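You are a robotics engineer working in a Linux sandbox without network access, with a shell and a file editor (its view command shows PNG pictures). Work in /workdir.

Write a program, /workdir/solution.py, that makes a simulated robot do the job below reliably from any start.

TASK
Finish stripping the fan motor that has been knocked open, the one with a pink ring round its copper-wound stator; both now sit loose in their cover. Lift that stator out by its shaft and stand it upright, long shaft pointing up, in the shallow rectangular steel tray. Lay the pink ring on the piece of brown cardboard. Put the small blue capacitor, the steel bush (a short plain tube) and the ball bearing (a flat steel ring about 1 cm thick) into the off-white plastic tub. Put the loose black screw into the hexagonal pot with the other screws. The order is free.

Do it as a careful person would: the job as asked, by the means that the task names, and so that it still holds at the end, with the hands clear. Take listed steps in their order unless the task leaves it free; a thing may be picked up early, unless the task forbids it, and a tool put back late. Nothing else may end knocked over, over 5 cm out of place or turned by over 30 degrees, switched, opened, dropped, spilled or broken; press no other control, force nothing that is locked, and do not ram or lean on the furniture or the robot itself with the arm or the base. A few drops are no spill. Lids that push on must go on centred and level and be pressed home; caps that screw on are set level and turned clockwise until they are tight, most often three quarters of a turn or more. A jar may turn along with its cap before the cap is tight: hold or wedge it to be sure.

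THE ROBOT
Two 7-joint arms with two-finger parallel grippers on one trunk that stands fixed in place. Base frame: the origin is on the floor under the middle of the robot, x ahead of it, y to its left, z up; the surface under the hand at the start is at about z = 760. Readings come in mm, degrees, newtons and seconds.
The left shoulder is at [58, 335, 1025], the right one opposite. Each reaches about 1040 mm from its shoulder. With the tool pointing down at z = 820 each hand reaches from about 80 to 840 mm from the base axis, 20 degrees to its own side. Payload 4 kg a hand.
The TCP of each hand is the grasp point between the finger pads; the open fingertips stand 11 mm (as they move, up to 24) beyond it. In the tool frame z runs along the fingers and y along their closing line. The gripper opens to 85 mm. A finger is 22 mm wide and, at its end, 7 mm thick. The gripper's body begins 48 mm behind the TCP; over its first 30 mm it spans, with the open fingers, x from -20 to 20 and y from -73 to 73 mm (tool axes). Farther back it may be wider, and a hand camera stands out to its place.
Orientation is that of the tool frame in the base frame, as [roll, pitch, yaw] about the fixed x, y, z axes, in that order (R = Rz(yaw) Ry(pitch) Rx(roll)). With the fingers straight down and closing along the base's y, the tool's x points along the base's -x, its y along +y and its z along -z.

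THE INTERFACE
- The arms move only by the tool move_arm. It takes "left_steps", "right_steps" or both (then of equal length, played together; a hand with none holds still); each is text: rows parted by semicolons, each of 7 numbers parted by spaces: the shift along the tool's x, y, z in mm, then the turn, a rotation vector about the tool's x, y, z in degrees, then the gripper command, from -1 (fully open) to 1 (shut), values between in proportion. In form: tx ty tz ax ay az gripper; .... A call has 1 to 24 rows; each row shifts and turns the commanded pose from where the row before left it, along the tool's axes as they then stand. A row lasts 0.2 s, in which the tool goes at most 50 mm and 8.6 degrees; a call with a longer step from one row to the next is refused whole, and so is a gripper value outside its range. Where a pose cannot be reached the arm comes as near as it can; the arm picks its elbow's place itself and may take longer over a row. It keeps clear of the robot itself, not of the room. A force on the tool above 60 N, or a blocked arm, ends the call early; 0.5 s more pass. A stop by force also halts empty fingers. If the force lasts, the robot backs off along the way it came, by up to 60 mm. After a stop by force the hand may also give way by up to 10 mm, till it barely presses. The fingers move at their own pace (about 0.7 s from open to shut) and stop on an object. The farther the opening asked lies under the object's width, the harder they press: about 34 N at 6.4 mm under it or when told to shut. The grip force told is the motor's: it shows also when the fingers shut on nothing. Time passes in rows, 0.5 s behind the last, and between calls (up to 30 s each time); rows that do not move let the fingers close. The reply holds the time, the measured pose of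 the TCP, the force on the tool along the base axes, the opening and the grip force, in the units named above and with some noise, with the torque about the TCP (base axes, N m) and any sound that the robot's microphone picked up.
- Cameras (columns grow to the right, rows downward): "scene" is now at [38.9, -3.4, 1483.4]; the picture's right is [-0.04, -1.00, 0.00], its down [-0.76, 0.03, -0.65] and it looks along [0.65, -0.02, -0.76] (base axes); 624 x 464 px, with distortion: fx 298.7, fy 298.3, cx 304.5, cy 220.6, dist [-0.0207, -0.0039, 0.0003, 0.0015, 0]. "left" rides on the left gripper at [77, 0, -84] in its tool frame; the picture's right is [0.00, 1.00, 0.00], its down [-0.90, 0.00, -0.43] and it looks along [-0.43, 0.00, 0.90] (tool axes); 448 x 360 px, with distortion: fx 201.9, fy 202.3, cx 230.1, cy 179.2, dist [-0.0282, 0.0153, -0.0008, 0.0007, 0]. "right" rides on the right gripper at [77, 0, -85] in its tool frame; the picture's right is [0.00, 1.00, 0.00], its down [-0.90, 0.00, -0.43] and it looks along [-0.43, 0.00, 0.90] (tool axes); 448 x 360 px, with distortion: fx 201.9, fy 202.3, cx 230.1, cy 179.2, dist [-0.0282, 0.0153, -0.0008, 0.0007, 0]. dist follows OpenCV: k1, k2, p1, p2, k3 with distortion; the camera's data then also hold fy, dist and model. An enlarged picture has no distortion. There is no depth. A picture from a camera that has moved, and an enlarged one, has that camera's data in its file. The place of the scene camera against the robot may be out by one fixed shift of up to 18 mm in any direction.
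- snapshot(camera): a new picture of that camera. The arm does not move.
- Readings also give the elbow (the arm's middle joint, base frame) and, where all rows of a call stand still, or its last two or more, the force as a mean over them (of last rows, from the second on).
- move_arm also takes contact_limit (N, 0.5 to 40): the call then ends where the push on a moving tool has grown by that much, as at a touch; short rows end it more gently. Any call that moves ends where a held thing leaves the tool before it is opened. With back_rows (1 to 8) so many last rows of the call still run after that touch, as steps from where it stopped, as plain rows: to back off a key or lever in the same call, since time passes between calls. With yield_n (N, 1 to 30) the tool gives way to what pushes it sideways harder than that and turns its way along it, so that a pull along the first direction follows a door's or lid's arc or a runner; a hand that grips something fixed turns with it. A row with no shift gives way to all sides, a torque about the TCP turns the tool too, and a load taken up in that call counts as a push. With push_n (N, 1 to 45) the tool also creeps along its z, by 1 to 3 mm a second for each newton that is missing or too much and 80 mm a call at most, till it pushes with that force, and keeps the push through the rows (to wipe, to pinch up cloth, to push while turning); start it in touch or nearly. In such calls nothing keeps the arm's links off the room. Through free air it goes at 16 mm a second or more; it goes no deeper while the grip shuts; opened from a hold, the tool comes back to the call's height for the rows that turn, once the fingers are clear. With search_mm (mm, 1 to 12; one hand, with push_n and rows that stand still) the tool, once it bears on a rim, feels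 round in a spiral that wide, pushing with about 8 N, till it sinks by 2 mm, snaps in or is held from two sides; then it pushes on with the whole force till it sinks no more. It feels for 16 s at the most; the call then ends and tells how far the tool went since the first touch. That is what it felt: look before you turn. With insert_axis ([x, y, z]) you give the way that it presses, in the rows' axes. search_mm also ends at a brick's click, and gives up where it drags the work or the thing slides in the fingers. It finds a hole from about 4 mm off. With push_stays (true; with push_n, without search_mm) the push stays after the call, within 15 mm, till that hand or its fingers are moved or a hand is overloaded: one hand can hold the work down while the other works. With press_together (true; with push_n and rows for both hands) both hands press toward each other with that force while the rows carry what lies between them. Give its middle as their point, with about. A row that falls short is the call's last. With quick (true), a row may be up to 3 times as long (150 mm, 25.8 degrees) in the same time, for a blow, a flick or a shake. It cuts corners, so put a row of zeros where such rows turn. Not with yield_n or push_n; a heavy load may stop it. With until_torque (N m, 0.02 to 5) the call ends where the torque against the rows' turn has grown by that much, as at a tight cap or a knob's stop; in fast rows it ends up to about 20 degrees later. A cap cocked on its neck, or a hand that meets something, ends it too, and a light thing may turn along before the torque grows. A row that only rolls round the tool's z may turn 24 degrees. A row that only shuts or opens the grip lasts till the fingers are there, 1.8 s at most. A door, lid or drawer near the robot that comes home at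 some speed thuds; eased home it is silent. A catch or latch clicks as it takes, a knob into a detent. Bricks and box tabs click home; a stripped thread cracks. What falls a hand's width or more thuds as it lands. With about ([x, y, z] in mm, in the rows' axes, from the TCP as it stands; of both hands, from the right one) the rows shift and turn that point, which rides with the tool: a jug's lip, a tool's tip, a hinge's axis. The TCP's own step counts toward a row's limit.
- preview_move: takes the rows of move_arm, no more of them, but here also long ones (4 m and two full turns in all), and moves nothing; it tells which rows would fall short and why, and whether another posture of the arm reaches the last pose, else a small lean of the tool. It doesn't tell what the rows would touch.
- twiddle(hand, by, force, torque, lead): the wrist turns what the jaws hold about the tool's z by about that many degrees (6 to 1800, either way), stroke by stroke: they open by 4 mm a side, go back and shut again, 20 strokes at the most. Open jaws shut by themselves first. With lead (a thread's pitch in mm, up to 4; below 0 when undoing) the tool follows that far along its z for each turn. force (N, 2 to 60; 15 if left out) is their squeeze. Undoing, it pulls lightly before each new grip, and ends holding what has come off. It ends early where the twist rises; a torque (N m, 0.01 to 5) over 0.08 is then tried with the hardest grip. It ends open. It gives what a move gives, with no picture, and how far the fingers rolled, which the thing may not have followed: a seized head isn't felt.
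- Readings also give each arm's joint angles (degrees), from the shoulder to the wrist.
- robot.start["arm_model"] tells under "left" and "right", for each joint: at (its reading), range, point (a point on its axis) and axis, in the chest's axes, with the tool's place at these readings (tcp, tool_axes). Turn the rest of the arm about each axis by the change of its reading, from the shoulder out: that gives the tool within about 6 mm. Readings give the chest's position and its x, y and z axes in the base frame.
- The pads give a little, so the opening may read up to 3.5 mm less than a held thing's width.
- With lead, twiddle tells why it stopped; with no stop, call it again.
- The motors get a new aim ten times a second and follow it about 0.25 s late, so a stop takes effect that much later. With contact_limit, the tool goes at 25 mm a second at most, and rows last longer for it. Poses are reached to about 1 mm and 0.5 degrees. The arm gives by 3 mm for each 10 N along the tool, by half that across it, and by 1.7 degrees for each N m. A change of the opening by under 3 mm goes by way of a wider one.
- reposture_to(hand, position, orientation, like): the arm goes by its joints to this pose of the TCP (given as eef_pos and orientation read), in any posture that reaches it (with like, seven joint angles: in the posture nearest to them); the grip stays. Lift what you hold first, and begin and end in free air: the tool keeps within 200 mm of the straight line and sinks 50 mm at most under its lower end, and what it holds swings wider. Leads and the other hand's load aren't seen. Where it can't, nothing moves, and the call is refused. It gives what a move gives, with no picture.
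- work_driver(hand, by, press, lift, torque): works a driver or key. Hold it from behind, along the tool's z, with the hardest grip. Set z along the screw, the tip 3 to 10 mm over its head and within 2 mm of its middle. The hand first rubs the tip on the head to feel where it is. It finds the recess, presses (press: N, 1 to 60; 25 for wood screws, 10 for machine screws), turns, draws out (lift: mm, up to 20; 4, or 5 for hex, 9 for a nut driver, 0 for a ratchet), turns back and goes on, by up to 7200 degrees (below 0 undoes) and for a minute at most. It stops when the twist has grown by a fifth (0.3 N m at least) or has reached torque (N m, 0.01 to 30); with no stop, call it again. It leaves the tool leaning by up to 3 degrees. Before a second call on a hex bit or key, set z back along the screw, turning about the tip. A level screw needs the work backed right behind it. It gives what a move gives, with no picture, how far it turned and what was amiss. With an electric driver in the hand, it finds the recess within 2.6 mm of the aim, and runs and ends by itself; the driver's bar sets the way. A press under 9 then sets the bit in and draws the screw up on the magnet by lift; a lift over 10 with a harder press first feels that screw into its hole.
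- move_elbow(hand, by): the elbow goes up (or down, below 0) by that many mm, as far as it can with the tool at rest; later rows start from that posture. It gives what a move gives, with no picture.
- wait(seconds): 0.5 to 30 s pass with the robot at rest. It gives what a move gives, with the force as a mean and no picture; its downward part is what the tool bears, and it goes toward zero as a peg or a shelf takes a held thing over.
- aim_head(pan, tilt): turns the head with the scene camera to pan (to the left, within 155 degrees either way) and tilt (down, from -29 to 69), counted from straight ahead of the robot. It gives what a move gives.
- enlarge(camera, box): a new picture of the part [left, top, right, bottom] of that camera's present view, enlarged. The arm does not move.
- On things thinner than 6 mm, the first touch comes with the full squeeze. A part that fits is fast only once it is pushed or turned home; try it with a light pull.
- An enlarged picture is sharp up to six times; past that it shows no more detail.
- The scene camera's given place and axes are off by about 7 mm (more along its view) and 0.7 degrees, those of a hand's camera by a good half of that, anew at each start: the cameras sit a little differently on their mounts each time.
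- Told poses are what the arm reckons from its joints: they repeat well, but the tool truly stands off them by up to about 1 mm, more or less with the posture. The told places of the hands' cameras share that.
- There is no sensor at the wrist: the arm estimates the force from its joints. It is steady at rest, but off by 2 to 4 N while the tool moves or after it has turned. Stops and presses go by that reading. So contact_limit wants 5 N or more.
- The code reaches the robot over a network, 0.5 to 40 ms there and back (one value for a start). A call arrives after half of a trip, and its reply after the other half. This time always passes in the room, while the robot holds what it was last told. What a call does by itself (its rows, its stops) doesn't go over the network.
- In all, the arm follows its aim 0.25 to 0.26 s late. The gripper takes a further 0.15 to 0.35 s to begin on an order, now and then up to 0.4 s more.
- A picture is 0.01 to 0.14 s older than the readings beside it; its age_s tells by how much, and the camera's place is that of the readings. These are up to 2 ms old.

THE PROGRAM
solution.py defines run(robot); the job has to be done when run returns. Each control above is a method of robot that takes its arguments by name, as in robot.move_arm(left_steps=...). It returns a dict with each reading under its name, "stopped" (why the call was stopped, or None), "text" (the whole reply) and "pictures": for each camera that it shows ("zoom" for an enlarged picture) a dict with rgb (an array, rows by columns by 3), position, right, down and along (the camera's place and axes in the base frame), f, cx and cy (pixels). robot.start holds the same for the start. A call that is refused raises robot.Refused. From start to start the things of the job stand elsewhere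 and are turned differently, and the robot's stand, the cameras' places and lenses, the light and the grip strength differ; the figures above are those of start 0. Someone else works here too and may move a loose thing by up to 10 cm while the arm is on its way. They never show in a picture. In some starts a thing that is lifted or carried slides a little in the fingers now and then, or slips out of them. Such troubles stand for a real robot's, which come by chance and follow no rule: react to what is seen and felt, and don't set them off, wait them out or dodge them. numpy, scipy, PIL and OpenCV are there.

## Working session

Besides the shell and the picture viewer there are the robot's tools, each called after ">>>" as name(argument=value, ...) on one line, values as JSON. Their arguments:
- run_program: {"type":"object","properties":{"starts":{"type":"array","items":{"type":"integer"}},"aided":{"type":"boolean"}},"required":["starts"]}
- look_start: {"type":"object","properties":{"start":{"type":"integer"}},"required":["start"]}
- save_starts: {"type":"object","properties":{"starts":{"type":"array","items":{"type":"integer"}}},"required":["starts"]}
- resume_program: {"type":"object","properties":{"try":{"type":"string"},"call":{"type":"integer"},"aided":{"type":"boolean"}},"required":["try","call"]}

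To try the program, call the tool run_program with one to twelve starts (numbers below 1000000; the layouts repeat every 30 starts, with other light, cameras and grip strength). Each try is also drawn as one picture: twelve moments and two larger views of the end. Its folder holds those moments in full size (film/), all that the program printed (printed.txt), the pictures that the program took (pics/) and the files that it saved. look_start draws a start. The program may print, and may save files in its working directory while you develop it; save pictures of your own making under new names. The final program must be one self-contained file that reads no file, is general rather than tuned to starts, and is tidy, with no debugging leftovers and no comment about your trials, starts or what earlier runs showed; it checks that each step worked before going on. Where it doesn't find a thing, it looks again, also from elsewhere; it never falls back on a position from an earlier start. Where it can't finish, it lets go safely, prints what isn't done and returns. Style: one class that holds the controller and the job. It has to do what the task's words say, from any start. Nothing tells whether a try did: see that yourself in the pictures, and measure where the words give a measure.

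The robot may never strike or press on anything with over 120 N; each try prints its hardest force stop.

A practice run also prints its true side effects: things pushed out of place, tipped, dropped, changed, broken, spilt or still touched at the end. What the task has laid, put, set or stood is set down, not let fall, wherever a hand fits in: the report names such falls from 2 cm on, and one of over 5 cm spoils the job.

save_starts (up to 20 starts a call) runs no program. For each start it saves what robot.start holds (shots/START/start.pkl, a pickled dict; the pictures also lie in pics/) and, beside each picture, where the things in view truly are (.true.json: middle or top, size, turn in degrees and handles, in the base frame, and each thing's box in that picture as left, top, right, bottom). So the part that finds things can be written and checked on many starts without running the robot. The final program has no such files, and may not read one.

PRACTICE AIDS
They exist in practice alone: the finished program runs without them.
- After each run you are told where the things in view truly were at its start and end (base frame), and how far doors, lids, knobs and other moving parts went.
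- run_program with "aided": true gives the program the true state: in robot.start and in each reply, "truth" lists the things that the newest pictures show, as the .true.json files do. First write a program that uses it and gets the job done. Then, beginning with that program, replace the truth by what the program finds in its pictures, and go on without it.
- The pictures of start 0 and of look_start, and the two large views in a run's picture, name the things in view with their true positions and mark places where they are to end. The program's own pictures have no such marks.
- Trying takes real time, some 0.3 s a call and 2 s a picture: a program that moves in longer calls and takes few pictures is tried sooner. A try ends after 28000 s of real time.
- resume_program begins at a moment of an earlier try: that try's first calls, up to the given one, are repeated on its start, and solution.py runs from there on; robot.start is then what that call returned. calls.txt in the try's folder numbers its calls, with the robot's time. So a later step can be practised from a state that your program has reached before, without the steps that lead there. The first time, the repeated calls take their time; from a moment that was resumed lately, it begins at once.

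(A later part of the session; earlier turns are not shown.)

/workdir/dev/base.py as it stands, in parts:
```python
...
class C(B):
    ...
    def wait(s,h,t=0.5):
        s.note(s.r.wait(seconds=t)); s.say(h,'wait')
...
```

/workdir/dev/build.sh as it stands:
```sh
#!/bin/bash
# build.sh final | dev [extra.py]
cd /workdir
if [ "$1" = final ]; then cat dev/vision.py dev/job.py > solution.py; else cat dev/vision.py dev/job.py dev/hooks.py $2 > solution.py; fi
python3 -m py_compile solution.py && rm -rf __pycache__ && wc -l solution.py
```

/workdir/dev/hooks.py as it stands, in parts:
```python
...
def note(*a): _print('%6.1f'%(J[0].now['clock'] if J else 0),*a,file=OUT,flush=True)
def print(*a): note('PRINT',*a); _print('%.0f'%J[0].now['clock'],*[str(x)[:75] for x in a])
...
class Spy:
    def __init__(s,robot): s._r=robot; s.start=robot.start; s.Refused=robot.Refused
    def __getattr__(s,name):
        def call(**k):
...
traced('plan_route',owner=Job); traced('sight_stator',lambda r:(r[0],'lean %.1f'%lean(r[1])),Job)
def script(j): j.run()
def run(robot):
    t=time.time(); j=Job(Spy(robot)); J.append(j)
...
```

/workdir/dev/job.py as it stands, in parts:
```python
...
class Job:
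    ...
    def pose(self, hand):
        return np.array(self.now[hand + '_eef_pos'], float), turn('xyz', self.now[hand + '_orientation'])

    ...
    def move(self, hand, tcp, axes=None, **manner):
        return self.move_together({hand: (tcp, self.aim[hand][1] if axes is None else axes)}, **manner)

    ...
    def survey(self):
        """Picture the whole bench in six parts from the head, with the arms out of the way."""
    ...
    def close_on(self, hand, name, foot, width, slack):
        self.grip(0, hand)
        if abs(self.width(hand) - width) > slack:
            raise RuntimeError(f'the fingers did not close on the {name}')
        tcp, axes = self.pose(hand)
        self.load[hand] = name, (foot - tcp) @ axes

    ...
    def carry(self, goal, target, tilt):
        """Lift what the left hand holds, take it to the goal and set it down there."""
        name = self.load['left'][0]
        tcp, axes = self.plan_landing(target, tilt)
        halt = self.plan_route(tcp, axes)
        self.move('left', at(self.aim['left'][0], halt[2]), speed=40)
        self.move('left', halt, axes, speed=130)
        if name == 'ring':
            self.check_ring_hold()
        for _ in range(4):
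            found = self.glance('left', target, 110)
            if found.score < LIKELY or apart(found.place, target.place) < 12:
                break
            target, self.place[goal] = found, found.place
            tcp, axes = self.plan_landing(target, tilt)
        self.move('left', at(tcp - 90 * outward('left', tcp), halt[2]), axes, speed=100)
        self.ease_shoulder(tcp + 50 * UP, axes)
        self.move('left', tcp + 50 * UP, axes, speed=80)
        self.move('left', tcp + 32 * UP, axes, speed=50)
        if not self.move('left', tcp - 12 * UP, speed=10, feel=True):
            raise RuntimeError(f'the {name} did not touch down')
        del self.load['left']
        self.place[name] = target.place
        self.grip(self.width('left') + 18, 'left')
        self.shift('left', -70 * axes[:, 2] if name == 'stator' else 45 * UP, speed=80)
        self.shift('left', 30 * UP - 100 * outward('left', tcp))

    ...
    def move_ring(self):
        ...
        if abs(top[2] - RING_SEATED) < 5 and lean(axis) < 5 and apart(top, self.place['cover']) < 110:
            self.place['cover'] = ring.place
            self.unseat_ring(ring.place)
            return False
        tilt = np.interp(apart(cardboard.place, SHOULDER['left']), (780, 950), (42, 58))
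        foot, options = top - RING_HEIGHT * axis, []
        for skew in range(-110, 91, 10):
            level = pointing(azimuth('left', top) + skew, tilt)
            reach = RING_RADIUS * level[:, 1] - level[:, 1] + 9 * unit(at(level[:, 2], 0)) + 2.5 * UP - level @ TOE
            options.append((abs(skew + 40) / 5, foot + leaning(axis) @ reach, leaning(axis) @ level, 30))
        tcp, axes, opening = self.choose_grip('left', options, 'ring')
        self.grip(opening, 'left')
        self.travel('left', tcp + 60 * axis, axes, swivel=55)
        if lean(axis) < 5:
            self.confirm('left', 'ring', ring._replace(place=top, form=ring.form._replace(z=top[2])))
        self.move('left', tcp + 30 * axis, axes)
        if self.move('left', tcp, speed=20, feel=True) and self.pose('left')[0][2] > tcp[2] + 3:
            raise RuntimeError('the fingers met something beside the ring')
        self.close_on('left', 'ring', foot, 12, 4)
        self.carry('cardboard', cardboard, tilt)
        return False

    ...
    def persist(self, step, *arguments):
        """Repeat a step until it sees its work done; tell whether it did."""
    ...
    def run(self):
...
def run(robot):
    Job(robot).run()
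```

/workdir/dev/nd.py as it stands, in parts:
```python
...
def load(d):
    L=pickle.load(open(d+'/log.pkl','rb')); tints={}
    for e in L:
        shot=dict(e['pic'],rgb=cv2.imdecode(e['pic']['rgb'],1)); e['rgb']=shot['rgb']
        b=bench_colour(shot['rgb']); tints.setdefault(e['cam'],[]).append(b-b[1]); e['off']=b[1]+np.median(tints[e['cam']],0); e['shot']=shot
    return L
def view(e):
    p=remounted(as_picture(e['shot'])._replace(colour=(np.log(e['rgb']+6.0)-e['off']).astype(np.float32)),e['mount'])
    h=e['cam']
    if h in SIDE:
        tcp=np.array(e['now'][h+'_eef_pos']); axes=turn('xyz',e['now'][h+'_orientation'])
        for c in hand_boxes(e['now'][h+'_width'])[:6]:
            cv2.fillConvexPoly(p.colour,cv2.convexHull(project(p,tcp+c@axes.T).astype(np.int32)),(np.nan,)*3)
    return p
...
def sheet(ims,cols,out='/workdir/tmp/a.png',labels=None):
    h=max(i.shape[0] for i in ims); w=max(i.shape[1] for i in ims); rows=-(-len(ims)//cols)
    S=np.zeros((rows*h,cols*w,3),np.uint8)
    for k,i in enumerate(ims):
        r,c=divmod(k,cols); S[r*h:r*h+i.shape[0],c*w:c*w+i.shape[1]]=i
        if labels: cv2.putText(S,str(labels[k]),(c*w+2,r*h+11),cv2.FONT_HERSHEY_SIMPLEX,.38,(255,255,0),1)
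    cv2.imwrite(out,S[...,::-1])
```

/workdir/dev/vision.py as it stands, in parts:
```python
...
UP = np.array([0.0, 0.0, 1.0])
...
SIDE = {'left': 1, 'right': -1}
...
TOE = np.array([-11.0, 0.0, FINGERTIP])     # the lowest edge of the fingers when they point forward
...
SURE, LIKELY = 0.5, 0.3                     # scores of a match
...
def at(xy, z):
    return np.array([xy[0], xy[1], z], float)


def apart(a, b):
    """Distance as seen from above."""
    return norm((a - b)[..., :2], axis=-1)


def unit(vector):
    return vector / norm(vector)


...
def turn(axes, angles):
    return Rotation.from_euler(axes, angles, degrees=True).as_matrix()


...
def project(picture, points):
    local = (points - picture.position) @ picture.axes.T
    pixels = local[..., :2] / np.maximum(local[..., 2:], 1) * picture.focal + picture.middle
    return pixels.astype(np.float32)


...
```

```bash
cd /workdir; echo == 13; awk '$1>270 && $1<372' runs/013_start13/trace.txt | grep -vE 'hover|rise|park' | cut -c1-135 | grep -vE '^ *[0-9.]*     move_a (move_stator/grip|travel)' | head -60; echo == 10;  awk '$1>344 && $1<430' runs/013_start10/trace.txt | grep -vE 'hover|rise|park'| cut -c1-135
```

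```text
== 13
 270.5     move_a move_stator/carry l [890.0, 337.9, 931.8] F [0.4, 3.7, -11.1] w 14.3 28.0 q [-39  75 -69  81 -35 -21  99] Ez 1137 
 270.5 HELD stator [895. 336. 887.] [895. 337. 870.] tilt 0 ('in hand', array([-55.3,  -0.1,  28. ]))
 271.8     move_a move_stator/carry l [890.2, 338.8, 914.1] F [-0.4, 4.4, -9.5] w 14.3 27.9 q [-39  78 -70  81 -32 -22  98] Ez 1119 
 271.8 HELD stator [895. 337. 870.] [893. 337. 846.] tilt 0 ('in hand', array([-61.9,   1.3,  28.5]))
 275.5     move_a move_stator/carry l [888.4, 338.7, 890.5] F [-0.2, -1.0, -7.1] w 14.3 28.1 q [-39  81 -71  81 -29 -23  99] Ez 1093 ST
 275.5 MOVED stator [893. 337. 846.] [896. 333. 838.] tilt 10
 277.6     move_a carry/grip l [888.5, 338.3, 890.6] F [1.0, -2.5, -1.0] w 32.0 0.1 q [-39  82 -71  81 -28 -23  99] Ez 1091 
 279.5     move_a carry/shift l [826.7, 355.1, 916.7] F [0.9, -2.4, 0.0] w 32.0 0.1 q [-47  79 -74  94 -27 -28  96] Ez 1113 
 281.1     move_a carry/shift l [726.3, 354.3, 946.6] F [-0.7, -0.2, -0.5] w 32.0 0.0 q [-57  75 -79 114 -26 -38  92] Ez 1140 
 287.3 FIND tray look #50 score 0.77 [911.9 340.  784. ] yaw 109 (213, 143) off 18.0 err [-1.1 -1. ]
 300.8     repost travel/reposture l [808.0, 338.8, 999.7] F [1.2, -2.5, 2.1] w 85.3 0.1 q [-13  51 -35  48  32  64 -14] Ez 1293 
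 300.8 FIND tray look #51 score 0.76 [913.2 339.5 784. ] yaw 109 (213, 143) off 1.3 err [ 0.2 -1.5]
 302.9 FIND stator look #52 score 0.77 [890.4 330.7 812. ] yaw -4 (90, 90) off 7.3 err [-5.6 -2.3]
 302.9 FIND shaft sight_stator #52 score 0.03 [883.5 334.8 909. ] yaw -7 (14.4, 14.4) off 8.0 err [-12.5   1.8]
 305.1 FIND stator sight_stator #53 score 0.77 [890.4 332.3 812. ] yaw -4 (90, 90) off 1.5 err [-5.6 -0.7]
 305.1 FIND shaft sight_stator #53 score 0.84 [916.9 330.1 889. ] yaw -7 (14.4, 14.4) off 26.4 err [20.9 -2.9]
 312.3     repost travel/reposture l [798.8, 239.5, 1000.1] F [0.4, -3.0, 2.4] w 85.3 0.0 q [ 10  57 -29  37  55  81 -75] Ez 1258 
 312.3 FIND stator sight_stator #54 score 0.77 [890.1 328.6 812. ] yaw -4 (90, 90) off 2.2 err [-5.9 -4.4]
 312.3 FIND shaft sight_stator #54 score 0.72 [907.7 334.8 909. ] yaw -7 (14.4, 14.4) off 17.8 err [11.7  1.8]
 312.3 SIGHT_STATOR (array([909.2, 335.9, 906. ]), 'lean 10.0') 0.6s
 312.3 CHOOSE_GRIP (array([900.7, 337.1, 878.7]), array([163.5, -60.9, -19.7]), 50) 0.0s
 319.7     repost travel/reposture l [912.8, 341.0, 999.2] F [-0.3, -2.5, -0.3] w 85.3 0.0 q [-32  70 -60  46   4  37  51] Ez 1173 
 321.0     move_a move_stator/travel l [913.6, 340.6, 953.1] F [-0.4, -1.8, -2.1] w 85.3 0.1 q [-34  74 -61  49   4  33  55] Ez 1145 
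 321.0 FIND shaft glance #55 score 0.86 [909.3 335.  906. ] yaw -7 (14.4, 14.4) off 0.9 err [13.3  2. ]
 326.2     move_a move_stator l [900.7, 337.8, 879.1] F [-0.3, -0.6, 3.1] w 50.0 0.2 q [-36  80 -62  55   5  26  60] Ez 1103 
 327.5     move_a close_on/grip l [900.7, 337.5, 879.0] F [0.6, -0.3, 2.9] w 15.0 28.1 q [-36  80 -62  55   5  26  60] Ez 1103 
 327.5 PLAN_LANDING (array([909. , 340.4, 881.2]), array([180. , -68. ,  -9.4])) 0.2s
 327.5 PLAN_ROUTE [729.1 338.2 939.2] 0.2s
 327.5 HELD stator [896. 333. 838.] [896. 332. 898.] tilt 10 ('in hand', array([15.4,  9.8, -9. ]))
 331.2     move_a move_stator/carry l [900.4, 337.1, 938.9] F [1.5, -0.8, -8.4] w 15.0 28.4 q [-36  74 -61  54   4  29  56] Ez 1145 
 331.2 HELD stator [896. 332. 898.] [732. 339. 898.] tilt 0 ('in hand', array([-112.7,   86.3,  -99.4]))
 334.3     move_a move_stator/carry l [729.5, 338.9, 939.6] F [0.2, 1.0, -7.1] w 15.0 27.6 q [-44  56 -55 116  -7 -41  50] Ez 1263 
 334.3 FIND tray glance #56 score 0.72 [917.6 336.5 784. ] yaw 108 (213, 143) off 5.4 err [ 4.6 -4.5]
 334.3 HELD stator [732. 339. 898.] [822. 339. 897.] tilt 0 ('in hand', array([ -5.5, -15.5, 100.5]))
 336.9     move_a move_stator/carry l [819.1, 339.0, 938.6] F [0.4, 1.5, -8.6] w 15.0 27.6 q [-36  59 -50  99  -9 -30  51] Ez 1245 
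 338.8     repost ease_shoulder/reposture l [819.5, 339.6, 938.5] F [2.9, 0.5, -7.9] w 15.0 27.7 q [-42  68 -64  98 -21 -34  74] Ez 119
 341.0     repost ease_shoulder/reposture l [819.6, 339.6, 938.4] F [1.1, -0.6, -8.1] w 15.0 27.9 q [-45  82 -83  98 -31 -43 102] Ez 10
 341.0 HELD stator [823. 338. 897.] [911. 338. 890.] tilt 0 ('in hand', array([-11.2, -13.2, 102. ]))
 343.9     move_a move_stator/carry l [907.7, 339.9, 931.1] F [0.8, 1.5, -7.5] w 15.0 28.0 q [-37  82 -79  78 -38 -32 108] Ez 1092 
 343.9 HELD stator [911. 338. 890.] [912. 339. 873.] tilt 0 ('in hand', array([-52.2,   0.1,  25.8]))
 345.3     move_a move_stator/carry l [908.7, 340.1, 914.0] F [-0.7, 1.5, -7.9] w 15.0 27.7 q [-37  84 -78  78 -34 -32 107] Ez 1078 
 345.3 HELD stator [912. 339. 873.] [911. 339. 836.] tilt 0 ('in hand', array([-71.4,   0.7,  31.5]))
 350.3     move_a move_stator/carry l [908.2, 340.7, 877.7] F [1.7, -1.1, -6.6] w 15.0 27.8 q [-37  88 -79  78 -29 -32 106] Ez 1043 STO
 352.9     move_a carry/grip l [908.1, 340.7, 876.5] F [2.3, 1.2, -0.2] w 33.3 0.0 q [-37  88 -79  78 -28 -32 106] Ez 1043 
 354.8     move_a carry/shift l [844.5, 351.0, 903.0] F [0.5, -3.7, -0.4] w 33.3 0.1 q [-44  86 -81  93 -27 -39 102] Ez 1063 
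 356.4     move_a carry/shift l [744.4, 350.3, 933.1] F [2.8, -0.4, -0.1] w 33.3 0.1 q [-52  82 -84 113 -26 -50  97] Ez 1087 
 361.4 FIND tray look #57 score 0.81 [913.8 340.6 784. ] yaw 109 (213, 143) off 1.2 err [ 0.8 -0.4]
 361.4 FIND stator look #58 score 0.79 [909.7 339.7 812. ] yaw -4 (90, 90) off 3.4 err [-1.3  0.7]
 361.4 FIND shaft sight_stator #58 score 0.87 [910.5 339.6 909. ] yaw -7 (14.4, 14.4) off 0.7 err [-0.5  0.6]
 361.4 SIGHT_STATOR (array([910.5, 339.6, 909. ]), 'lean 0.0') 0.1s
 362.9     move_a move_ring/grip l [809.2, 338.8, 999.1] F [2.6, -1.6, 0.9] w 85.3 0.0 q [ -21   65  -83   46 -102  -81  154] Ez 1208 
== 10
 345.3     repost travel/reposture l [430.1, -32.8, 999.8] F [-0.3, -0.4, -2.2] w 29.7 0.1 q [-30  49 -83 119  55  13   0] Ez 1303 
 346.9     move_a move_ring/travel l [428.8, -31.8, 881.9] F [0.3, -0.6, 0.7] w 29.7 0.1 q [-12  47 -47 126  53 -17   8] Ez 1315 
 346.9 FIND ring glance #55 score 0.62 [501.5 -22.9 821.4] yaw -3 (160, 160) off 2.5 err [-0.5  1.1]
 348.3     move_a move_ring l [430.1, -32.1, 851.4] F [0.3, -1.2, 0.6] w 29.7 0.0 q [ -8  50 -40 126  51 -22  12] Ez 1299 
 350.5     move_a move_ring l [429.9, -31.8, 821.8] F [0.3, 0.8, 0.6] w 29.7 0.1 q [ -5  53 -36 126  49 -27  17] Ez 1279 
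 351.8     move_a close_on/grip l [429.6, -32.1, 821.8] F [-0.4, 0.0, 0.7] w 12.1 20.6 q [ -5  53 -36 126  49 -27  17] Ez 1279 
 351.8 PLAN_LANDING (array([879.5, 131.4, 790.2]), array([180. , -53.5, -49.9])) 0.2s
 351.8 PLAN_ROUTE [649.6 125.9 847.2] 0.1s
 351.8 HELD ring [503. -22. 808.] [503. -21. 830.] tilt 3 ('in hand', array([  9.1, -74.1,  -1.8]))
 353.8     move_a move_ring/carry l [429.4, -31.3, 846.9] F [-0.5, 0.3, -6.6] w 12.3 20.6 q [ -8  50 -39 126  50 -24  14] Ez 1297 
 353.8 HELD ring [503. -21. 830.] [715. 161. 816.] tilt 15 ('in hand', array([-100.9, -319.3,  -85.9]))
 357.7     move_a move_ring/carry l [649.6, 125.8, 848.4] F [-1.3, 0.7, -5.6] w 14.1 20.9 q [-24  54 -40 109  51 -15   4] Ez 1274 
 357.7 PRINT the ring droops in the fingers
 357.7 MOVED ring [715. 161. 816.] [711. 169. 775.] tilt 2
 361.6     move_a let_go l [648.9, 126.3, 793.5] F [1.1, -0.7, -6.4] w 11.2 20.4 q [-20  59 -32 109  48 -22  10] Ez 1243 STOP stopped i
 361.6 MOVED ring [711. 169. 775.] [713. 168. 772.] tilt 0
 362.9     move_a let_go/grip l [649.8, 126.1, 794.9] F [1.9, -0.3, 0.1] w 19.1 0.0 q [-20  59 -33 109  48 -22   9] Ez 1244 
 368.1     move_a move_ring/grip l [649.2, 126.8, 1000.8] F [0.5, -0.1, -0.3] w 85.1 0.0 q [-39  50 -72 103  50  14   2] Ez 1300 
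 370.2 FIND cardboard look #57 score 0.88 [948.6 174.5 765. ] yaw 172 (200, 130) off 0.1 err [0.6 1.5]
 372.6 FIND ring look #58 score 0.64 [710.1 170.1 787. ] yaw -3 (160, 160) off 1.0 err [-2.9  2.1]
 372.6 FIT_RING (array([710.9, 170. , 781. ]), 'lean 0.0') 0.0s
 372.6 CHOOSE_GRIP (array([666.8, 110.5, 781.4]), array([-180. ,  -53.5,  -33.8]), 30) 0.0s
 374.1     move_a move_ring/grip l [580.6, 203.0, 999.1] F [1.3, 1.2, 1.1] w 29.9 0.1 q [-25  23 -52 107  42  32 -37] Ez 1415 
 378.0     repost travel/reposture l [667.1, 110.9, 1000.0] F [0.1, 1.3, 0.6] w 29.9 0.0 q [-32  52 -77 107 106  31 -65] Ez 1289 
 379.8     move_a move_ring/travel l [667.3, 108.8, 841.1] F [0.8, 0.3, 0.7] w 29.9 0.0 q [-30  76 -73 113 142  43 -82] Ez 1132 
 379.8 FIND ring glance #59 score 0.56 [716.7 167.  781. ] yaw -3 (160, 160) off 6.6 err [ 3.7 -1. ]
 379.8 PRINT the ring is no longer where it was
 382.9     move_a move_ring/grip l [666.1, 110.1, 1000.3] F [2.1, 1.1, -0.2] w 84.7 0.1 q [-33  51 -76 107 107  29 -66] Ez 1292 
 384.8 FIND cardboard look #60 score 0.88 [949.2 175.4 765. ] yaw 172 (200, 130) off 1.1 err [1.2 2.4]
 387.4 FIND ring look #61 score 0.66 [712.2 169.8 787. ] yaw -3 (160, 160) off 2.1 err [-0.8  1.8]
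 387.4 FIT_RING (array([712.9, 169.7, 782.3]), 'lean 0.0') 0.0s
 387.4 CHOOSE_GRIP (array([659.1, 118.7, 782.8]), array([-180. ,  -53.5,  -43.8]), 30) 0.0s
 389.1     move_a move_ring/grip l [581.8, 202.6, 999.6] F [0.9, 0.7, -0.2] w 29.9 0.0 q [-37  39 -81 106  69  50 -57] Ez 1356 
 391.2     repost travel/reposture l [659.3, 118.9, 1000.2] F [0.6, 1.5, 0.4] w 29.9 0.0 q [-38  55 -79 104  87  23 -36] Ez 1270 
 393.0     move_a move_ring/travel l [659.1, 118.4, 842.2] F [0.6, 0.6, -0.2] w 29.9 0.1 q [-36  79 -76 110 130  32 -59] Ez 1109 
 393.0 FIND ring glance #62 score 0.59 [715.7 166.5 782.3] yaw -3 (160, 160) off 4.3 err [ 2.7 -1.5]
 394.4     move_a move_ring l [659.2, 119.0, 812.5] F [-0.5, 0.2, 1.3] w 29.9 0.0 q [-36  84 -76 110 135  33 -59] Ez 1075 
 396.5     move_a move_ring l [659.1, 119.2, 782.6] F [1.6, 0.3, -0.3] w 29.9 0.1 q [-36  88 -75 109 139  34 -59] Ez 1042 
 397.8     move_a close_on/grip l [658.6, 118.7, 783.1] F [0.1, -0.6, -0.4] w 13.2 21.0 q [-36  88 -75 109 138  34 -59] Ez 1045 
 397.8 PLAN_LANDING (array([879.8, 132.2, 790.3]), array([180. , -53.5, -49.9])) 0.2s
 397.8 PLAN_ROUTE [699.9 127.7 847.3] 0.1s
 397.8 HELD ring [714. 169. 772.] [715. 169. 837.] tilt 1 ('in hand', array([ 47.1, -75. , -27.7]))
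 400.9     move_a move_ring/carry l [658.8, 118.7, 847.6] F [0.0, -0.8, -8.5] w 13.2 21.0 q [-36  79 -77 110 130  32 -59] Ez 1114 
 400.9 HELD ring [715. 169. 837.] [761. 171. 836.] tilt 1 ('in hand', array([  13. , -108.3,   37.7]))
 403.1     move_a move_ring/carry l [699.6, 127.6, 847.3] F [1.1, -0.2, -7.5] w 13.2 20.2 q [-32  68 -60  99 106   7 -40] Ez 1189 
 403.1 FIND cardboard glance #64 score 0.57 [945.2 173.3 765. ] yaw 171 (200, 130) off 4.5 err [-2.8  0.3]
 403.1 HELD ring [761. 171. 836.] [854. 197. 836.] tilt 1 ('in hand', array([  18.8, -162.6,   44.4]))
 405.5     move_a move_ring/carry l [792.7, 153.4, 847.5] F [0.3, -0.7, -6.8] w 13.2 21.0 q [-14  60 -23  78 116 -25 -68] Ez 1241 
 407.4     repost ease_shoulder/reposture l [792.6, 153.9, 847.1] F [0.8, -0.9, -8.3] w 13.2 20.9 q [-20  63 -36  78 136 -18 -81] Ez 12
 407.4 REFUSED reposture_to it found no way there; nothing moved
 407.4 HELD ring [854. 197. 835.] [854. 196. 896.] tilt 1 ('in hand', array([ 44. , -73.9, -23.3]))
 409.3     move_a carry/ease_shoulder l [793.1, 152.8, 908.0] F [1.9, -1.5, -8.6] w 13.2 20.9 q [-18  56 -32  77 137 -24 -88] Ez 1264 
 409.3 REFUSED reposture_to it found no way there; nothing moved
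 409.3 HELD ring [854. 196. 896.] [853. 197. 835.] tilt 1 ('in hand', array([-55.9, -74.1,  47.4]))
 411.8     move_a carry/ease_shoulder l [791.8, 153.6, 846.6] F [1.9, 0.3, -6.5] w 13.2 20.4 q [-20  63 -37  78 136 -18 -80] Ez 1218 
 411.8 REFUSED reposture_to it found no way there; nothing moved
 411.8 HELD ring [853. 197. 835.] [854. 195. 896.] tilt 1 ('in hand', array([ 44.8, -74.3, -22.2]))
 413.6     move_a carry/ease_shoulder l [792.5, 152.5, 908.3] F [1.1, 0.3, -7.5] w 13.2 20.1 q [-18  56 -32  77 137 -24 -88] Ez 1264 
 413.6 REFUSED reposture_to it found no way there; nothing moved
 413.6 HELD ring [854. 195. 896.] [854. 196. 836.] tilt 1 ('in hand', array([-54.8, -74.9,  47.9]))
 415.3     move_a carry/ease_shoulder l [792.6, 153.2, 847.6] F [2.5, 0.5, -6.1] w 13.2 20.5 q [-20  63 -36  78 136 -18 -81] Ez 1218 
 415.3 HELD ring [854. 196. 836.] [940. 176. 828.] tilt 1 ('in hand', array([  29.7, -127.7,   73.7]))
 417.4     move_a move_ring/carry l [879.2, 132.4, 840.1] F [0.1, -0.4, -5.4] w 13.2 21.2 q [ -8  70 -24  53 140 -31 -93] Ez 1172 
 417.4 HELD ring [940. 176. 828.] [941. 176. 811.] tilt 1 ('in hand', array([-19.9, -75.2,  22.7]))
 418.8     move_a move_ring/carry l [879.7, 132.3, 822.8] F [1.5, -0.1, -5.6] w 13.2 20.8 q [ -8  72 -25  53 139 -30 -92] Ez 1160 
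 418.8 HELD ring [941. 176. 811.] [941. 176. 778.] tilt 1 ('in hand', array([-32.8, -74.8,  31.7]))
 423.6     move_a move_ring/carry l [879.5, 131.9, 789.7] F [2.1, 0.0, -2.7] w 13.2 20.5 q [ -8  75 -24  52 137 -30 -89] Ez 1138 STOP s
 424.9     move_a carry/grip l [880.6, 132.2, 789.7] F [0.4, -0.9, -0.5] w 30.8 0.1 q [ -8  75 -25  52 137 -30 -89] Ez 1136 
 426.4     move_a carry/shift l [879.9, 131.1, 835.2] F [0.7, 0.0, -2.4] w 30.8 0.0 q [ -7  70 -22  52 136 -32 -92] Ez 1170 
 428.1     move_a carry/shift l [782.9, 155.5, 864.7] F [1.0, 0.6, -1.5] w 30.8 0.1 q [-20  60 -36  80 133 -19 -79] Ez 1237 
 429.6     move_a move_ring/grip l [783.1, 155.3, 864.9] F [0.4, -0.3, -2.1] w 85.1 0.0 q [-20  60 -36  80 133 -19 -79] Ez 1238 
```

```bash
cd /workdir; cat > dev/st_ring.py <<'EOF'
import sys,glob,re
for d in sorted(glob.glob(sys.argv[1])):
    L=open(d+'/trace.txt').read().splitlines(); fit=None
    for i,l in enumerate(L):
        if 'FIT_RING' in l: fit=l.split('array(')[1].split(')')[0]
        if 'CHOOSE_GRIP' in l: cg=l.split('array(')[2].split(')')[0]
        if 'PLAN_LANDING' in l and 'close_on' in L[i-1] and any('HELD ring' in x for x in L[i:i+4]):
            w=re.search(r' w (\S+) (\S+)',L[i-1]).groups(); z=re.search(r', ([\d.]+)\] F',L[i-1]).group(1)
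            t=[];ws=[]
            for x in L[i:]:
                if 'carry/grip' in x or 'PRINT' in x: break
                if 'HELD ring' in x: t.append(re.search(r'tilt (\S+)',x).group(1))
                m=re.search(r' w (\S+)',x)
                if m: ws.append(m.group(1))
            print(d[-7:],fit,cg,'z',z,w,'tilts',' '.join(t[:7]),'w',' '.join(ws[:5]))
EOF
python3 dev/st_ring.py 'runs/01[23]_*'; grep -h -E 'FIND (tray|cardboard) glance' runs/01[23]_*/trace.txt | awk '{print $3,$7,$(NF-4),$(NF-3),$(NF-2),$(NF-1),$NF}' | sort | column -c 200; awk '$1>318 && $1<345' runs/013_start6/trace.txt | cut -c1-120
```

```text
_start0 [500.6, -23.6, 820.3] [-180. ,  -51.7,  -78.8] z 821.8 ('11.6', '33.9') tilts 0 0 1 0 0 0 w 11.6 11.9 11.9 11.9 11.9
_start4 [498.6,  75.7, 820.5] [-180. ,  -51. ,  -70.1] z 820.5 ('13.3', '41.1') tilts 1 1 1 1 1 1 w 13.3 13.3 13.3 13.3 13.3
_start7 [452.9,  24.4, 820. ] [-180. ,  -49.4,  -77.9] z 821.3 ('12.9', '21.7') tilts 6 6 6 7 7 0 w 13.7 13.7 13.7 13.7 13.7
_start1 [446. ,  23.5, 820.9] [-180. ,  -50.5,  -78.4] z 822.2 ('12.0', '26.1') tilts 8 7 7 7 7 0 w 12.3 11.2 11.2 11.2 11.2
start10 [502.9, -20.8, 821.4] [180. , -53.5, -78.4] z 821.8 ('12.1', '20.6') tilts 3 15 w 12.3 14.1
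start10 [712.9, 169.7, 782.3] [-180. ,  -53.5,  -43.8] z 783.1 ('13.2', '21.0') tilts 1 1 1 1 1 1 1 w 13.2 13.2 13.2 13.2 13.2
start11 [448.2,  75.1, 820.1] [-180. ,  -47.2,  -73.3] z 822.1 ('12.7', '22.1') tilts 1 1 1 1 1 1 w 12.7 12.7 13.3 13.3 13.3
start12 [450.8,  73.3, 821.2] [-180. ,  -48.8,  -73.3] z 821.5 ('13.3', '41.7') tilts 0 1 1 0 0 0 w 13.3 13.3 13.3 13.3 13.3
start13 [500.2, -27.4, 819.9] [180. , -55.9, -79.1] z 820.3 ('12.9', '27.7') tilts 1 2 1 1 1 1 1 w 12.2 12.2 12.2 12.2 12.2
start17 [502.9, -24.8, 820.7] [-180. ,  -53.3,  -78.7] z 821.2 ('12.4', '25.6') tilts 1 1 1 1 1 0 w 12.4 12.4 12.4 12.4 12.4
_start2 [448.1,  74.2, 820.7] [-180. ,  -44.9,  -73.4] z 822.7 ('12.8', '22.9') tilts 1 1 1 5 5 0 w 12.8 12.8 12.8 13.6 13.6
_start3 [450.5,  75.6, 820.7] [-180. ,  -43.8,  -73.1] z 822.2 ('12.8', '23.7') tilts 1 1 1 1 1 1 w 12.8 12.8 12.8 12.8 12.8
_start5 [450.2,  24.4, 821.2] [-180. ,  -42. ,  -78.1] z 822.8 ('12.4', '21.7') tilts 8 8 8 8 8 0 w 13.9 13.9 13.9 13.9 13.9
_start6 [448.5,  78.7, 819.7] [180. , -47.1, -72.9] z 820.9 ('12.8', '31.4') tilts 1 1 1 1 0 0 w 12.8 12.8 12.8 12.8 12.8
_start8 [497.8,  75.4, 821.3] [-180. ,  -49.1,  -70.2] z 822.4 ('13.3', '29.6') tilts 0 1 1 1 0 0 w 13.3 13.3 13.3 13.3 13.3
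_start9 [448.9, -22.3, 818.8] [-180. ,  -42.9,  -82.2] z 821.7 ('11.2', '31.1') tilts 0 0 0 0 0 0 w 11.2 11.2 11.2 11.2 11.2
 318.4     move_a unseat_ring/grip l [374.0, 36.7, 883.3] F [1.3, 0.5, -0.2] w 28.5 0.0 q [  1  27 -35 119 -14  25  70] 
 318.4     move_a unseat_ring/grip r [525.2, 24.3, 883.2] F [1.1, 2.3, 2.1] w 28.0 0.0 q [-10  69 -84  86  61  62  18] E
 319.9     move_a move_ring/unseat_ring l [373.4, 35.5, 838.0] F [0.2, 1.3, -0.7] w 28.5 0.0 q [  3  34 -34 122 -12  17 
 319.9     move_a move_ring/unseat_ring r [524.9, 24.5, 837.7] F [1.3, 2.8, -0.9] w 28.0 0.0 q [-10  72 -81  88  65  57 
 321.2     move_a move_ring/unseat_ring l [373.6, 35.5, 822.7] F [1.2, -0.1, 0.2] w 28.5 0.0 q [  3  36 -33 122 -12  14 
 321.2     move_a move_ring/unseat_ring r [525.2, 25.0, 822.7] F [-0.2, -3.2, -0.3] w 28.0 0.1 q [-10  74 -79  89  66  5
 322.6     move_a unseat_ring/grip l [373.7, 35.4, 822.8] F [2.4, -1.2, 1.2] w 11.2 31.2 q [  3  36 -33 122 -12  14  72]
 322.6     move_a unseat_ring/grip r [525.4, 24.3, 823.5] F [2.3, -1.0, -0.8] w 11.2 31.1 q [-10  73 -79  90  66  55  16
 323.3     move_a close_on/grip l [373.6, 35.4, 822.8] F [2.5, -1.3, 1.0] w 11.2 30.6 q [  3  36 -33 122 -12  14  72] Ez
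 324.0     move_a close_on/grip r [525.3, 24.4, 823.5] F [2.4, -1.7, -1.4] w 11.2 31.0 q [-10  73 -79  90  66  55  16] E
 324.0 HELD ring [449.  30. 792.] [449.  30. 816.] tilt 0 ('in hand', array([  2.3, -75.4,   8.4])) ('in hand', array([ 
 325.9     move_a move_ring/unseat_ring l [373.6, 35.4, 846.4] F [1.6, 0.7, -3.8] w 11.2 30.6 q [  2  33 -34 121 -12  19
 325.9     move_a move_ring/unseat_ring r [525.2, 24.5, 846.9] F [-0.6, 0.3, -3.9] w 11.2 30.8 q [-10  72 -81  89  65  5
 325.9 HELD ring [449.  30. 816.] [449.  78. 812.] tilt 4 ('in hand', array([-52.9, -75.6,  12.8])) ('in hand', array([ 
 328.0     move_a move_ring/unseat_ring l [374.1, 81.0, 848.0] F [0.5, 0.4, -2.4] w 11.2 30.7 q [ -8  32 -38 124 -11  20
 328.0     move_a move_ring/unseat_ring r [525.0, 69.5, 847.3] F [-0.3, -0.4, -2.1] w 0.0 25.1 q [ -4  72 -80  84  65  5
 328.7     move_a move_ring/unseat_ring l [374.0, 80.8, 848.1] F [1.4, -0.4, -2.1] w 11.2 31.0 q [ -8  32 -38 124 -11  2
 328.7     move_a move_ring/unseat_ring r [525.2, 69.2, 847.4] F [-0.1, -1.0, -1.1] w 0.0 25.2 q [ -4  72 -80  84  65  5
 328.7 PRINT stopped in row 1 (right hand): the held thing left the tool; the commanded pose is now the measured one
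 329.8     move_a let_go/grip r [525.2, 69.2, 847.4] F [-0.5, -0.8, -0.4] w 8.0 0.0 q [ -4  72 -80  84  65  59  15] Ez 1
 329.8 MOVED ring [449.  78. 812.] [450.  79. 809.] tilt 3
 331.2     move_a let_go l [373.7, 80.8, 840.1] F [0.5, 2.0, -3.5] w 10.9 30.4 q [ -7  33 -38 125 -11  18  76] Ez 1380 S
 332.3     move_a let_go/grip l [373.8, 80.7, 840.2] F [2.0, 0.6, -2.4] w 18.4 0.2 q [ -7  33 -38 124 -11  18  76] Ez 13
 334.1     move_a let_go/rise l [373.2, 80.8, 999.6] F [-0.1, 1.0, -2.0] w 18.4 0.1 q [-17  13 -45 111 -17  50  74] Ez 1
 335.9     move_a let_go/rise r [525.2, 69.3, 1000.5] F [0.4, -1.3, -3.2] w 8.0 0.1 q [ -2  61 -88  71  54  74  20] Ez 1
 339.9     repost travel/reposture r [379.7, -580.2, 1099.8] F [-1.4, -1.8, 0.5] w 8.0 0.1 q [-78  21 -58  81  18  88   
 341.5     move_a move_ring/grip l [373.3, 80.9, 999.8] F [-0.6, -0.9, -2.6] w 85.1 0.1 q [-17  13 -45 111 -17  50  74] bash: column: command not found
```

```bash
cd /workdir; grep -h -E 'FIND (tray|cardboard) glance' runs/01[23]_*/trace.txt | sed -E 's/.*FIND (.).*score ([0-9.]+).*off ([0-9.]+).*/\1:\2:\3/' | sort | tr '\n' ' '; echo; for s in 013_start5 013_start10 012_start7 013_start1; do t=$(grep FIT_RING runs/$s/trace.txt | sed -n 2p | awk '{print $1}'); echo $s $t; done; grep -n -E '^(18[0-9]|19[0-9]) ' runs/013_start5/calls.txt | cut -c1-60 | head -5;  sed -n 190,194p runs/013_start5/calls.txt | cut -c1-80; grep 'steel bush' -A12 shots/0/pics/000_scene.true.json | head -0; python3 - <<'EOF'
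import pickle
L=pickle.load(open('/workdir/runs/013_start5/log.pkl','rb'))
for k,v in L[-1]['truth'].items(): print(k,{a:b for a,b in v.items() if a in('size',)})
EOF
```

```text
c:0.45:2.6 c:0.57:4.5 c:0.66:4.0 c:0.72:3.4 c:0.72:4.5 c:0.72:6.8 c:0.73:1.0 c:0.74:3.8 c:0.74:5.0 c:0.75:2.1 c:0.76:2.3 c:0.78:2.2 c:0.79:2.6 c:0.81:2.9 c:0.81:4.2 t:0.61:3.9 t:0.63:4.2 t:0.67:1.2 t:0.67:7.7 t:0.69:1.1 t:0.69:28.8 t:0.69:3.0 t:0.71:1.5 t:0.71:4.2 t:0.72:23.6 t:0.72:3.6 t:0.72:5.4 t:0.73:0.8 t:0.73:21.3 t:0.74:0.3 t:0.74:20.5 t:0.75:0.9 t:0.76:2.3 t:0.77:1.5 t:0.79:3.5 t:0.80:1.1 
013_start5 338.9
013_start10 340.3
012_start7 345.9
013_start1 391.6
180:180 304.4 s move_arm
181:181 307.5 s move_arm
182:182 309.0 s move_arm
183:183 310.7 s move_arm
184:184 312.2 s move_arm
190 320.1 s move_arm
191 321.6 s move_arm
192 322.9 s move_arm
193 324.6 s move_arm
194 326.1 s move_arm
stator {'size': [135.0, 135.0, 145.0]}
tray {'size': [214.0, 144.0]}
ring {'size': [162.0, 162.0, 25.0]}
cardboard {'size': [200.0, 130.0, 5.0]}
capacitor {'size': [38.0, 20.0, 21.0]}
tub {'size': [108.0, 105.0, 87.0]}
bush {'size': [33.0, 31.0, 20.0]}
bearing {'size': [35.0, 35.0, 11.0]}
screw {'size': [24.0, 11.0, 10.0]}
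pot {'size': [108.0, 94.0, 40.0]}
cover {'size': [200.0, 200.0, 36.0]}
```

```bash
cd /workdir; grep -E 'FIND tray glance.* off [12][0-9]\.' runs/01[23]_*/trace.txt | cut -c1-140; cat > tmp/v.py <<'EOF'
exec(open('/workdir/dev/nd.py').read())
ims=[];lab=[]
for d in sorted(glob.glob('/workdir/runs/01[23]_*')):
    for i,e in enumerate(load(d)):
        for k,s,pl,yaw,c,reach in e['finds']:
            if k=='tray' and 'glance' in e['label'] and apart(pl,c)>15:
                p=view(e); im=e['rgb'].copy(); t=e['truth']['tray']
                for cen,col in((pl,(255,0,0)),(at(t['c'],784),(0,255,0))):
                    q=project(p,cen+np.array([[-1,-1,0],[-1,1,0],[1,1,0],[1,-1,0]])*[106,71,0]@turn('z',yaw).T); cv2.polylines(im,[q.astype(np.int32)],True,col,1)
                ims.append(cv2.resize(im,(400,int(400*im.shape[0]/im.shape[1])),interpolation=cv2.INTER_AREA)); lab.append(d[-7:]+' #%d'%i)
sheet(ims,4,labels=lab)
EOF
python3 tmp/v.py
```

```text
runs/013_start1/trace.txt: 252.2 FIND tray glance #49 score 0.74 [813.  430.2 784. ] yaw 103 (213, 143) off 20.5 err [-21.   -3.8]
runs/013_start13/trace.txt: 256.6 FIND tray glance #48 score 0.73 [894.2 337.  784. ] yaw 109 (213, 143) off 21.3 err [-18.8  -4. ]
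runs/013_start17/trace.txt: 233.6 FIND tray glance #41 score 0.69 [906.4 302.7 784. ] yaw 23 (213, 143) off 28.8 err [-23.6   5.7]
runs/013_start17/trace.txt: 233.6 FIND tray glance #42 score 0.72 [930.  301.4 784. ] yaw 22 (213, 143) off 23.6 err [-0.   4.4]
```

View /workdir/tmp/a.png

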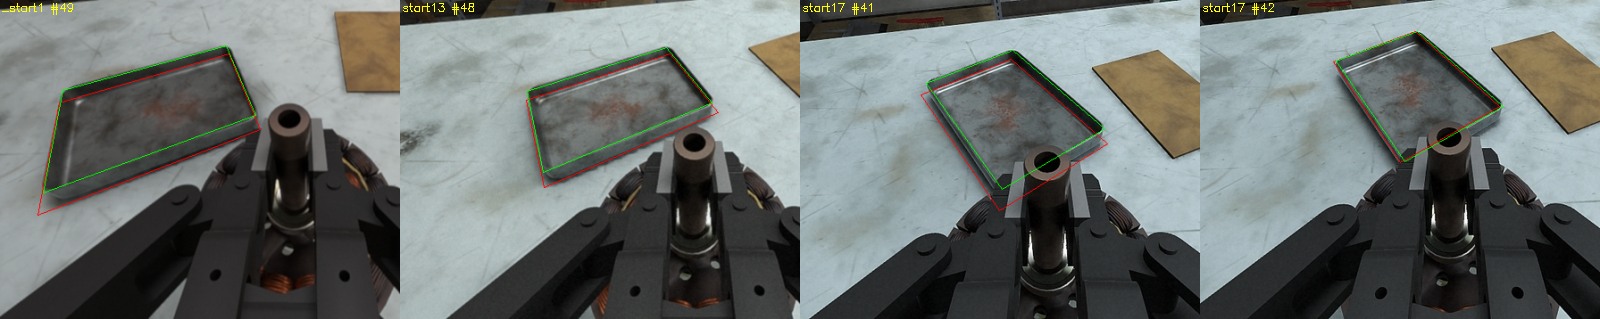

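```bash
cd /workdir; python3 - <<'EOF'
import re
p='dev/job.py'; s=open(p).read()
def rep(a,b,n=1):
    global s
    assert s.count(a)==n,(a,s.count(a)); s=s.replace(a,b)
rep("""            if found.score < LIKELY or apart(found.place, target.place) < 12:
""","""            if found.score < LIKELY or apart(found.place, target.place) < 35:     # so flat a view is rough
""")
rep("""9 * unit(at(level[:, 2], 0)) + 2.5 * UP - level @ TOE""","""9 * unit(at(level[:, 2], 0)) - level @ TOE""")
rep("""        if self.move('left', tcp, speed=20, feel=True) and self.pose('left')[0][2] > tcp[2] + 3:
            raise RuntimeError('the fingers met something beside the ring')
        self.close_on('left', 'ring', foot, 12, 4)""","""        if self.move('left', tcp, speed=20, feel=True) and self.pose('left')[0][2] > tcp[2] + 4:
            raise RuntimeError('the fingers met something beside the ring')
        self.close_on('left', 'ring', foot, 12, 4)""")
open(p,'w').write(s)
p='dev/hooks.py'; s=open(p).read()
rep("""s.start=robot.start; s.Refused=robot.Refused
""","""s.start=robot.start; s.Refused=robot.Refused; s.fix()
    def fix(s):
        if s.start.get('clock',1)>0: s.start=dict(s._r.wait(seconds=.5),pictures={h:s._r.snapshot(camera=h)['pictures'][h] for h in SIDE})
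""")
rep("""def script(j): j.run()
""","""def restore(j):
    import glob
    j.overview=j.survey(); tr=TR['tray']['c']; ca=TR['cardboard']['c']
    for f in sorted(glob.glob(RUNS+'/log.pkl'))[::-1]:
        L=pickle.load(open(f,'rb')); t=L[-1]['truth']
        if 'tray' in t and norm(t['tray']['c']-tr)<4 and norm(t['cardboard']['c']-ca)<4: break
    for e in L: j.mount[e['cam']]=e['mount']
    for k,v in {**t,**TR}.items(): j.place[k]=v['c'].astype(float)
    j.place['shaft']=j.place['stator']; note('RESTORED',f)
def script(j): j.run()
""")
open(p,'w').write(s)
EOF
cat > dev/x_ring.py <<'EOF'
RUNS='/workdir/runs/01[23]_*'
def script(j):
    restore(j); _print(j.persist(j.move_ring))
EOF
dev/build.sh dev dev/x_ring.py; for s in 013_start5 013_start10 012_start7 013_start1; do t=$(grep 'move_ring/unseat_ring r' runs/$s/trace.txt | tail -1 | awk '{print $1}'); echo $s $(grep " $t s" runs/$s/calls.txt | head -1); done
```

```text
1066 solution.py
013_start5 193 324.6 s move_arm
013_start10 197 325.6 s move_arm
012_start7 197 331.8 s move_arm
013_start1 227 376.9 s move_arm
```

>>> resume_program(try="013_start5", call=193, aided=true)

```text
start 5: the program ran to its end; ended at 385 s after 44 calls; force stops 0; side effects: none; picture: runs/014_start5/film.png
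truly, at the start (base frame, mm): burnt fan stator middle [450.0, -20.0, 837.0], turned -90.0 degrees; parts tray top [823.0, 310.0, 764.0], turned -89.0 degrees; old fan rotor ring middle [450.0, -20.0, 792.0], turned -90.0 degrees; cardboard piece middle [775.0, 75.0, 762.0], turned -91.0 degrees; old capacitor middle [551.0, 274.0, 770.0], turned -73.0 degrees; plastic tub middle [417.0, 236.0, 803.0], turned 93.0 degrees; steel bush middle [578.0, 218.0, 770.0], turned 87.0 degrees; ball bearing middle [674.0, 328.0, 765.0], turned 9.0 degrees; thick cover screw middle [469.0, -338.0, 765.0], turned -110.0 degrees; hexagonal pot middle [607.0, -15.0, 780.0], turned -84.0 degrees; rewound fan bottom cover middle [450.0, -20.0, 778.0], turned -90.0 degrees; long screwdriver middle [502.0, -162.0, 773.0], turned 41.0 degrees; long-nose pliers handle middle [493.0, -232.0, 764.0], turned to 24.0 degrees (shut 0.0, open 24.0)
truly, at the end (base frame, mm): burnt fan stator middle [823.0, 308.0, 836.0], turned -35.0 degrees; parts tray top [823.0, 310.0, 764.0], turned -89.0 degrees; old fan rotor ring middle [780.0, 68.0, 777.0], turned -83.0 degrees; cardboard piece middle [775.0, 75.0, 762.0], turned -91.0 degrees; old capacitor middle [441.0, 233.0, 779.0], turned -28.0 degrees; plastic tub middle [419.0, 235.0, 803.0], turned 92.0 degrees; steel bush middle [416.0, 261.0, 774.0], turned 18.0 degrees; ball bearing middle [409.0, 225.0, 769.0], turned 61.0 degrees; thick cover screw middle [610.0, -13.0, 787.0], turned -150.0 degrees; hexagonal pot middle [607.0, -15.0, 780.0], turned -84.0 degrees; thin screwdriver middle [629.0, 74.0, 766.0], turned 37.0 degrees; bunch of burnt copper wire middle [546.0, -441.0, 879.0], turned 180.0 degrees; combination pliers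 handle middle [680.0, -108.0, 767.0], turned to 0.0 degrees (shut 0.0, open 32.0); bunch of burnt copper wire middle [546.0, -403.0, 879.0], turned 90.0 degrees; rewound fan bottom cover middle [450.0, -20.0, 778.0], turned -90.0 degrees; winding wire spool middle [486.0, -591.0, 787.0], turned -90.0 degrees
truly, parts that move: long-nose pliers handle turns from 0 (shut) to 24 (open) degrees: 24 at the start, 24 to 24 on the way, 24 at the end; winder crank turns from 0 (shut) to 360 (open) degrees: 0 at the start, 0 to 0 on the way, 0 at the end; combination pliers handle turns from 0 (shut) to 32 (open) degrees: 0 at the start, 0 to 0 on the way, 0 at the end
True
real 141
```

>>> resume_program(try="013_start10", call=197, aided=true)

```text
start 10: the program ran to its end; ended at 381 s after 44 calls; force stops 0; side effects: none; picture: runs/015_start10/film.png
truly, at the start (base frame, mm): burnt fan stator middle [500.0, -70.0, 837.0], turned -90.0 degrees; parts tray top [844.0, 372.0, 764.0], turned -166.0 degrees; old fan rotor ring middle [500.0, -70.0, 792.0], turned -90.0 degrees; cardboard piece middle [948.0, 173.0, 762.0], turned -9.0 degrees; old capacitor middle [621.0, 249.0, 770.0], turned -164.0 degrees; plastic tub middle [498.0, 222.0, 803.0], turned 23.0 degrees; steel bush middle [474.0, 95.0, 770.0], turned -54.0 degrees; ball bearing middle [629.0, 117.0, 765.0], turned -59.0 degrees; thick cover screw middle [519.0, -388.0, 765.0], turned -110.0 degrees; hexagonal pot middle [657.0, -65.0, 780.0], turned -84.0 degrees; rewound fan bottom cover middle [500.0, -70.0, 778.0], turned -90.0 degrees; long screwdriver middle [552.0, -212.0, 773.0], turned 41.0 degrees; long-nose pliers handle middle [543.0, -282.0, 764.0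], turned to 24.0 degrees (shut 0.0, open 24.0); short screwdriver middle [675.0, -152.0, 770.0], turned 52.0 degrees; claw hammer middle [526.0, -337.0, 784.0], turned -162.0 degrees; long-nose pliers middle [579.0, -288.0, 764.0], turned 68.0 degrees
truly, at the end (base frame, mm): burnt fan stator middle [846.0, 368.0, 836.0], turned -32.0 degrees; parts tray top [844.0, 372.0, 764.0], turned -166.0 degrees; old fan rotor ring middle [938.0, 177.0, 777.0], turned -59.0 degrees; cardboard piece middle [948.0, 173.0, 762.0], turned -9.0 degrees; old capacitor middle [520.0, 224.0, 781.0], turned 155.0 degrees; plastic tub middle [498.0, 226.0, 803.0], turned 23.0 degrees; steel bush middle [494.0, 251.0, 779.0], turned -75.0 degrees; thick cover screw middle [657.0, -69.0, 788.0], turned -119.0 degrees; hexagonal pot middle [657.0, -65.0, 780.0], turned -84.0 degrees; parts tray middle [844.0, 372.0, 772.0], turned -166.0 degrees; slot insulating paper middle [650.0, 312.0, 760.0], its own corners [[604.0, 327.0, 760.0], [645.0, 264.0, 760.0], [696.0, 297.0, 760.0], [655.0, 360.0, 760.0]], 100% lying open; bunch of burnt copper wire middle [596.0, -491.0, 879.0], turned 180.0 degrees; bunch of burnt copper wire middle [596.0, -453.0, 879.0], turned 90.0 degrees; thin screwdriver middle [679.0, 24.0, 766.0], turned 37.0 degrees; winder crank middle [613.0, -474.0, 867.0], turned to 0.0 degrees (shut 0.0, open 360.0); bunch of burnt copper wire middle [634.0, -491.0, 879.0], turned -90.0 degrees
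truly, parts that move: long-nose pliers handle turns from 0 (shut) to 24 (open) degrees: 24 at the start, 24 to 24 on the way, 24 at the end; winder crank turns from 0 (shut) to 360 (open) degrees: 0 at the start, 0 to 0 on the way, 0 at the end; combination pliers handle turns from 0 (shut) to 32 (open) degrees: 0 at the start, 0 to 0 on the way, 0 at the end
True
real 102
```

```bash
cd /workdir; ls runs | tail -3; python3 dev/st_ring.py 'runs/01[45]_*'
```

```text
013_start9
014_start5
015_start10
_start5 [450.7,  24.3, 821.7] [-180.,  -42.,  -78.] z 820.8 ('12.4', '21.6') tilts 7 7 7 7 7 0 w 13.6 13.9 13.9 13.9 13.9
start10 [501.3, -23.2, 818.6] [180. , -53.4, -78.7] z 818.4 ('12.3', '21.3') tilts 2 2 2 2 2 0 w 12.3 12.3 12.3 12.3 12.3
```

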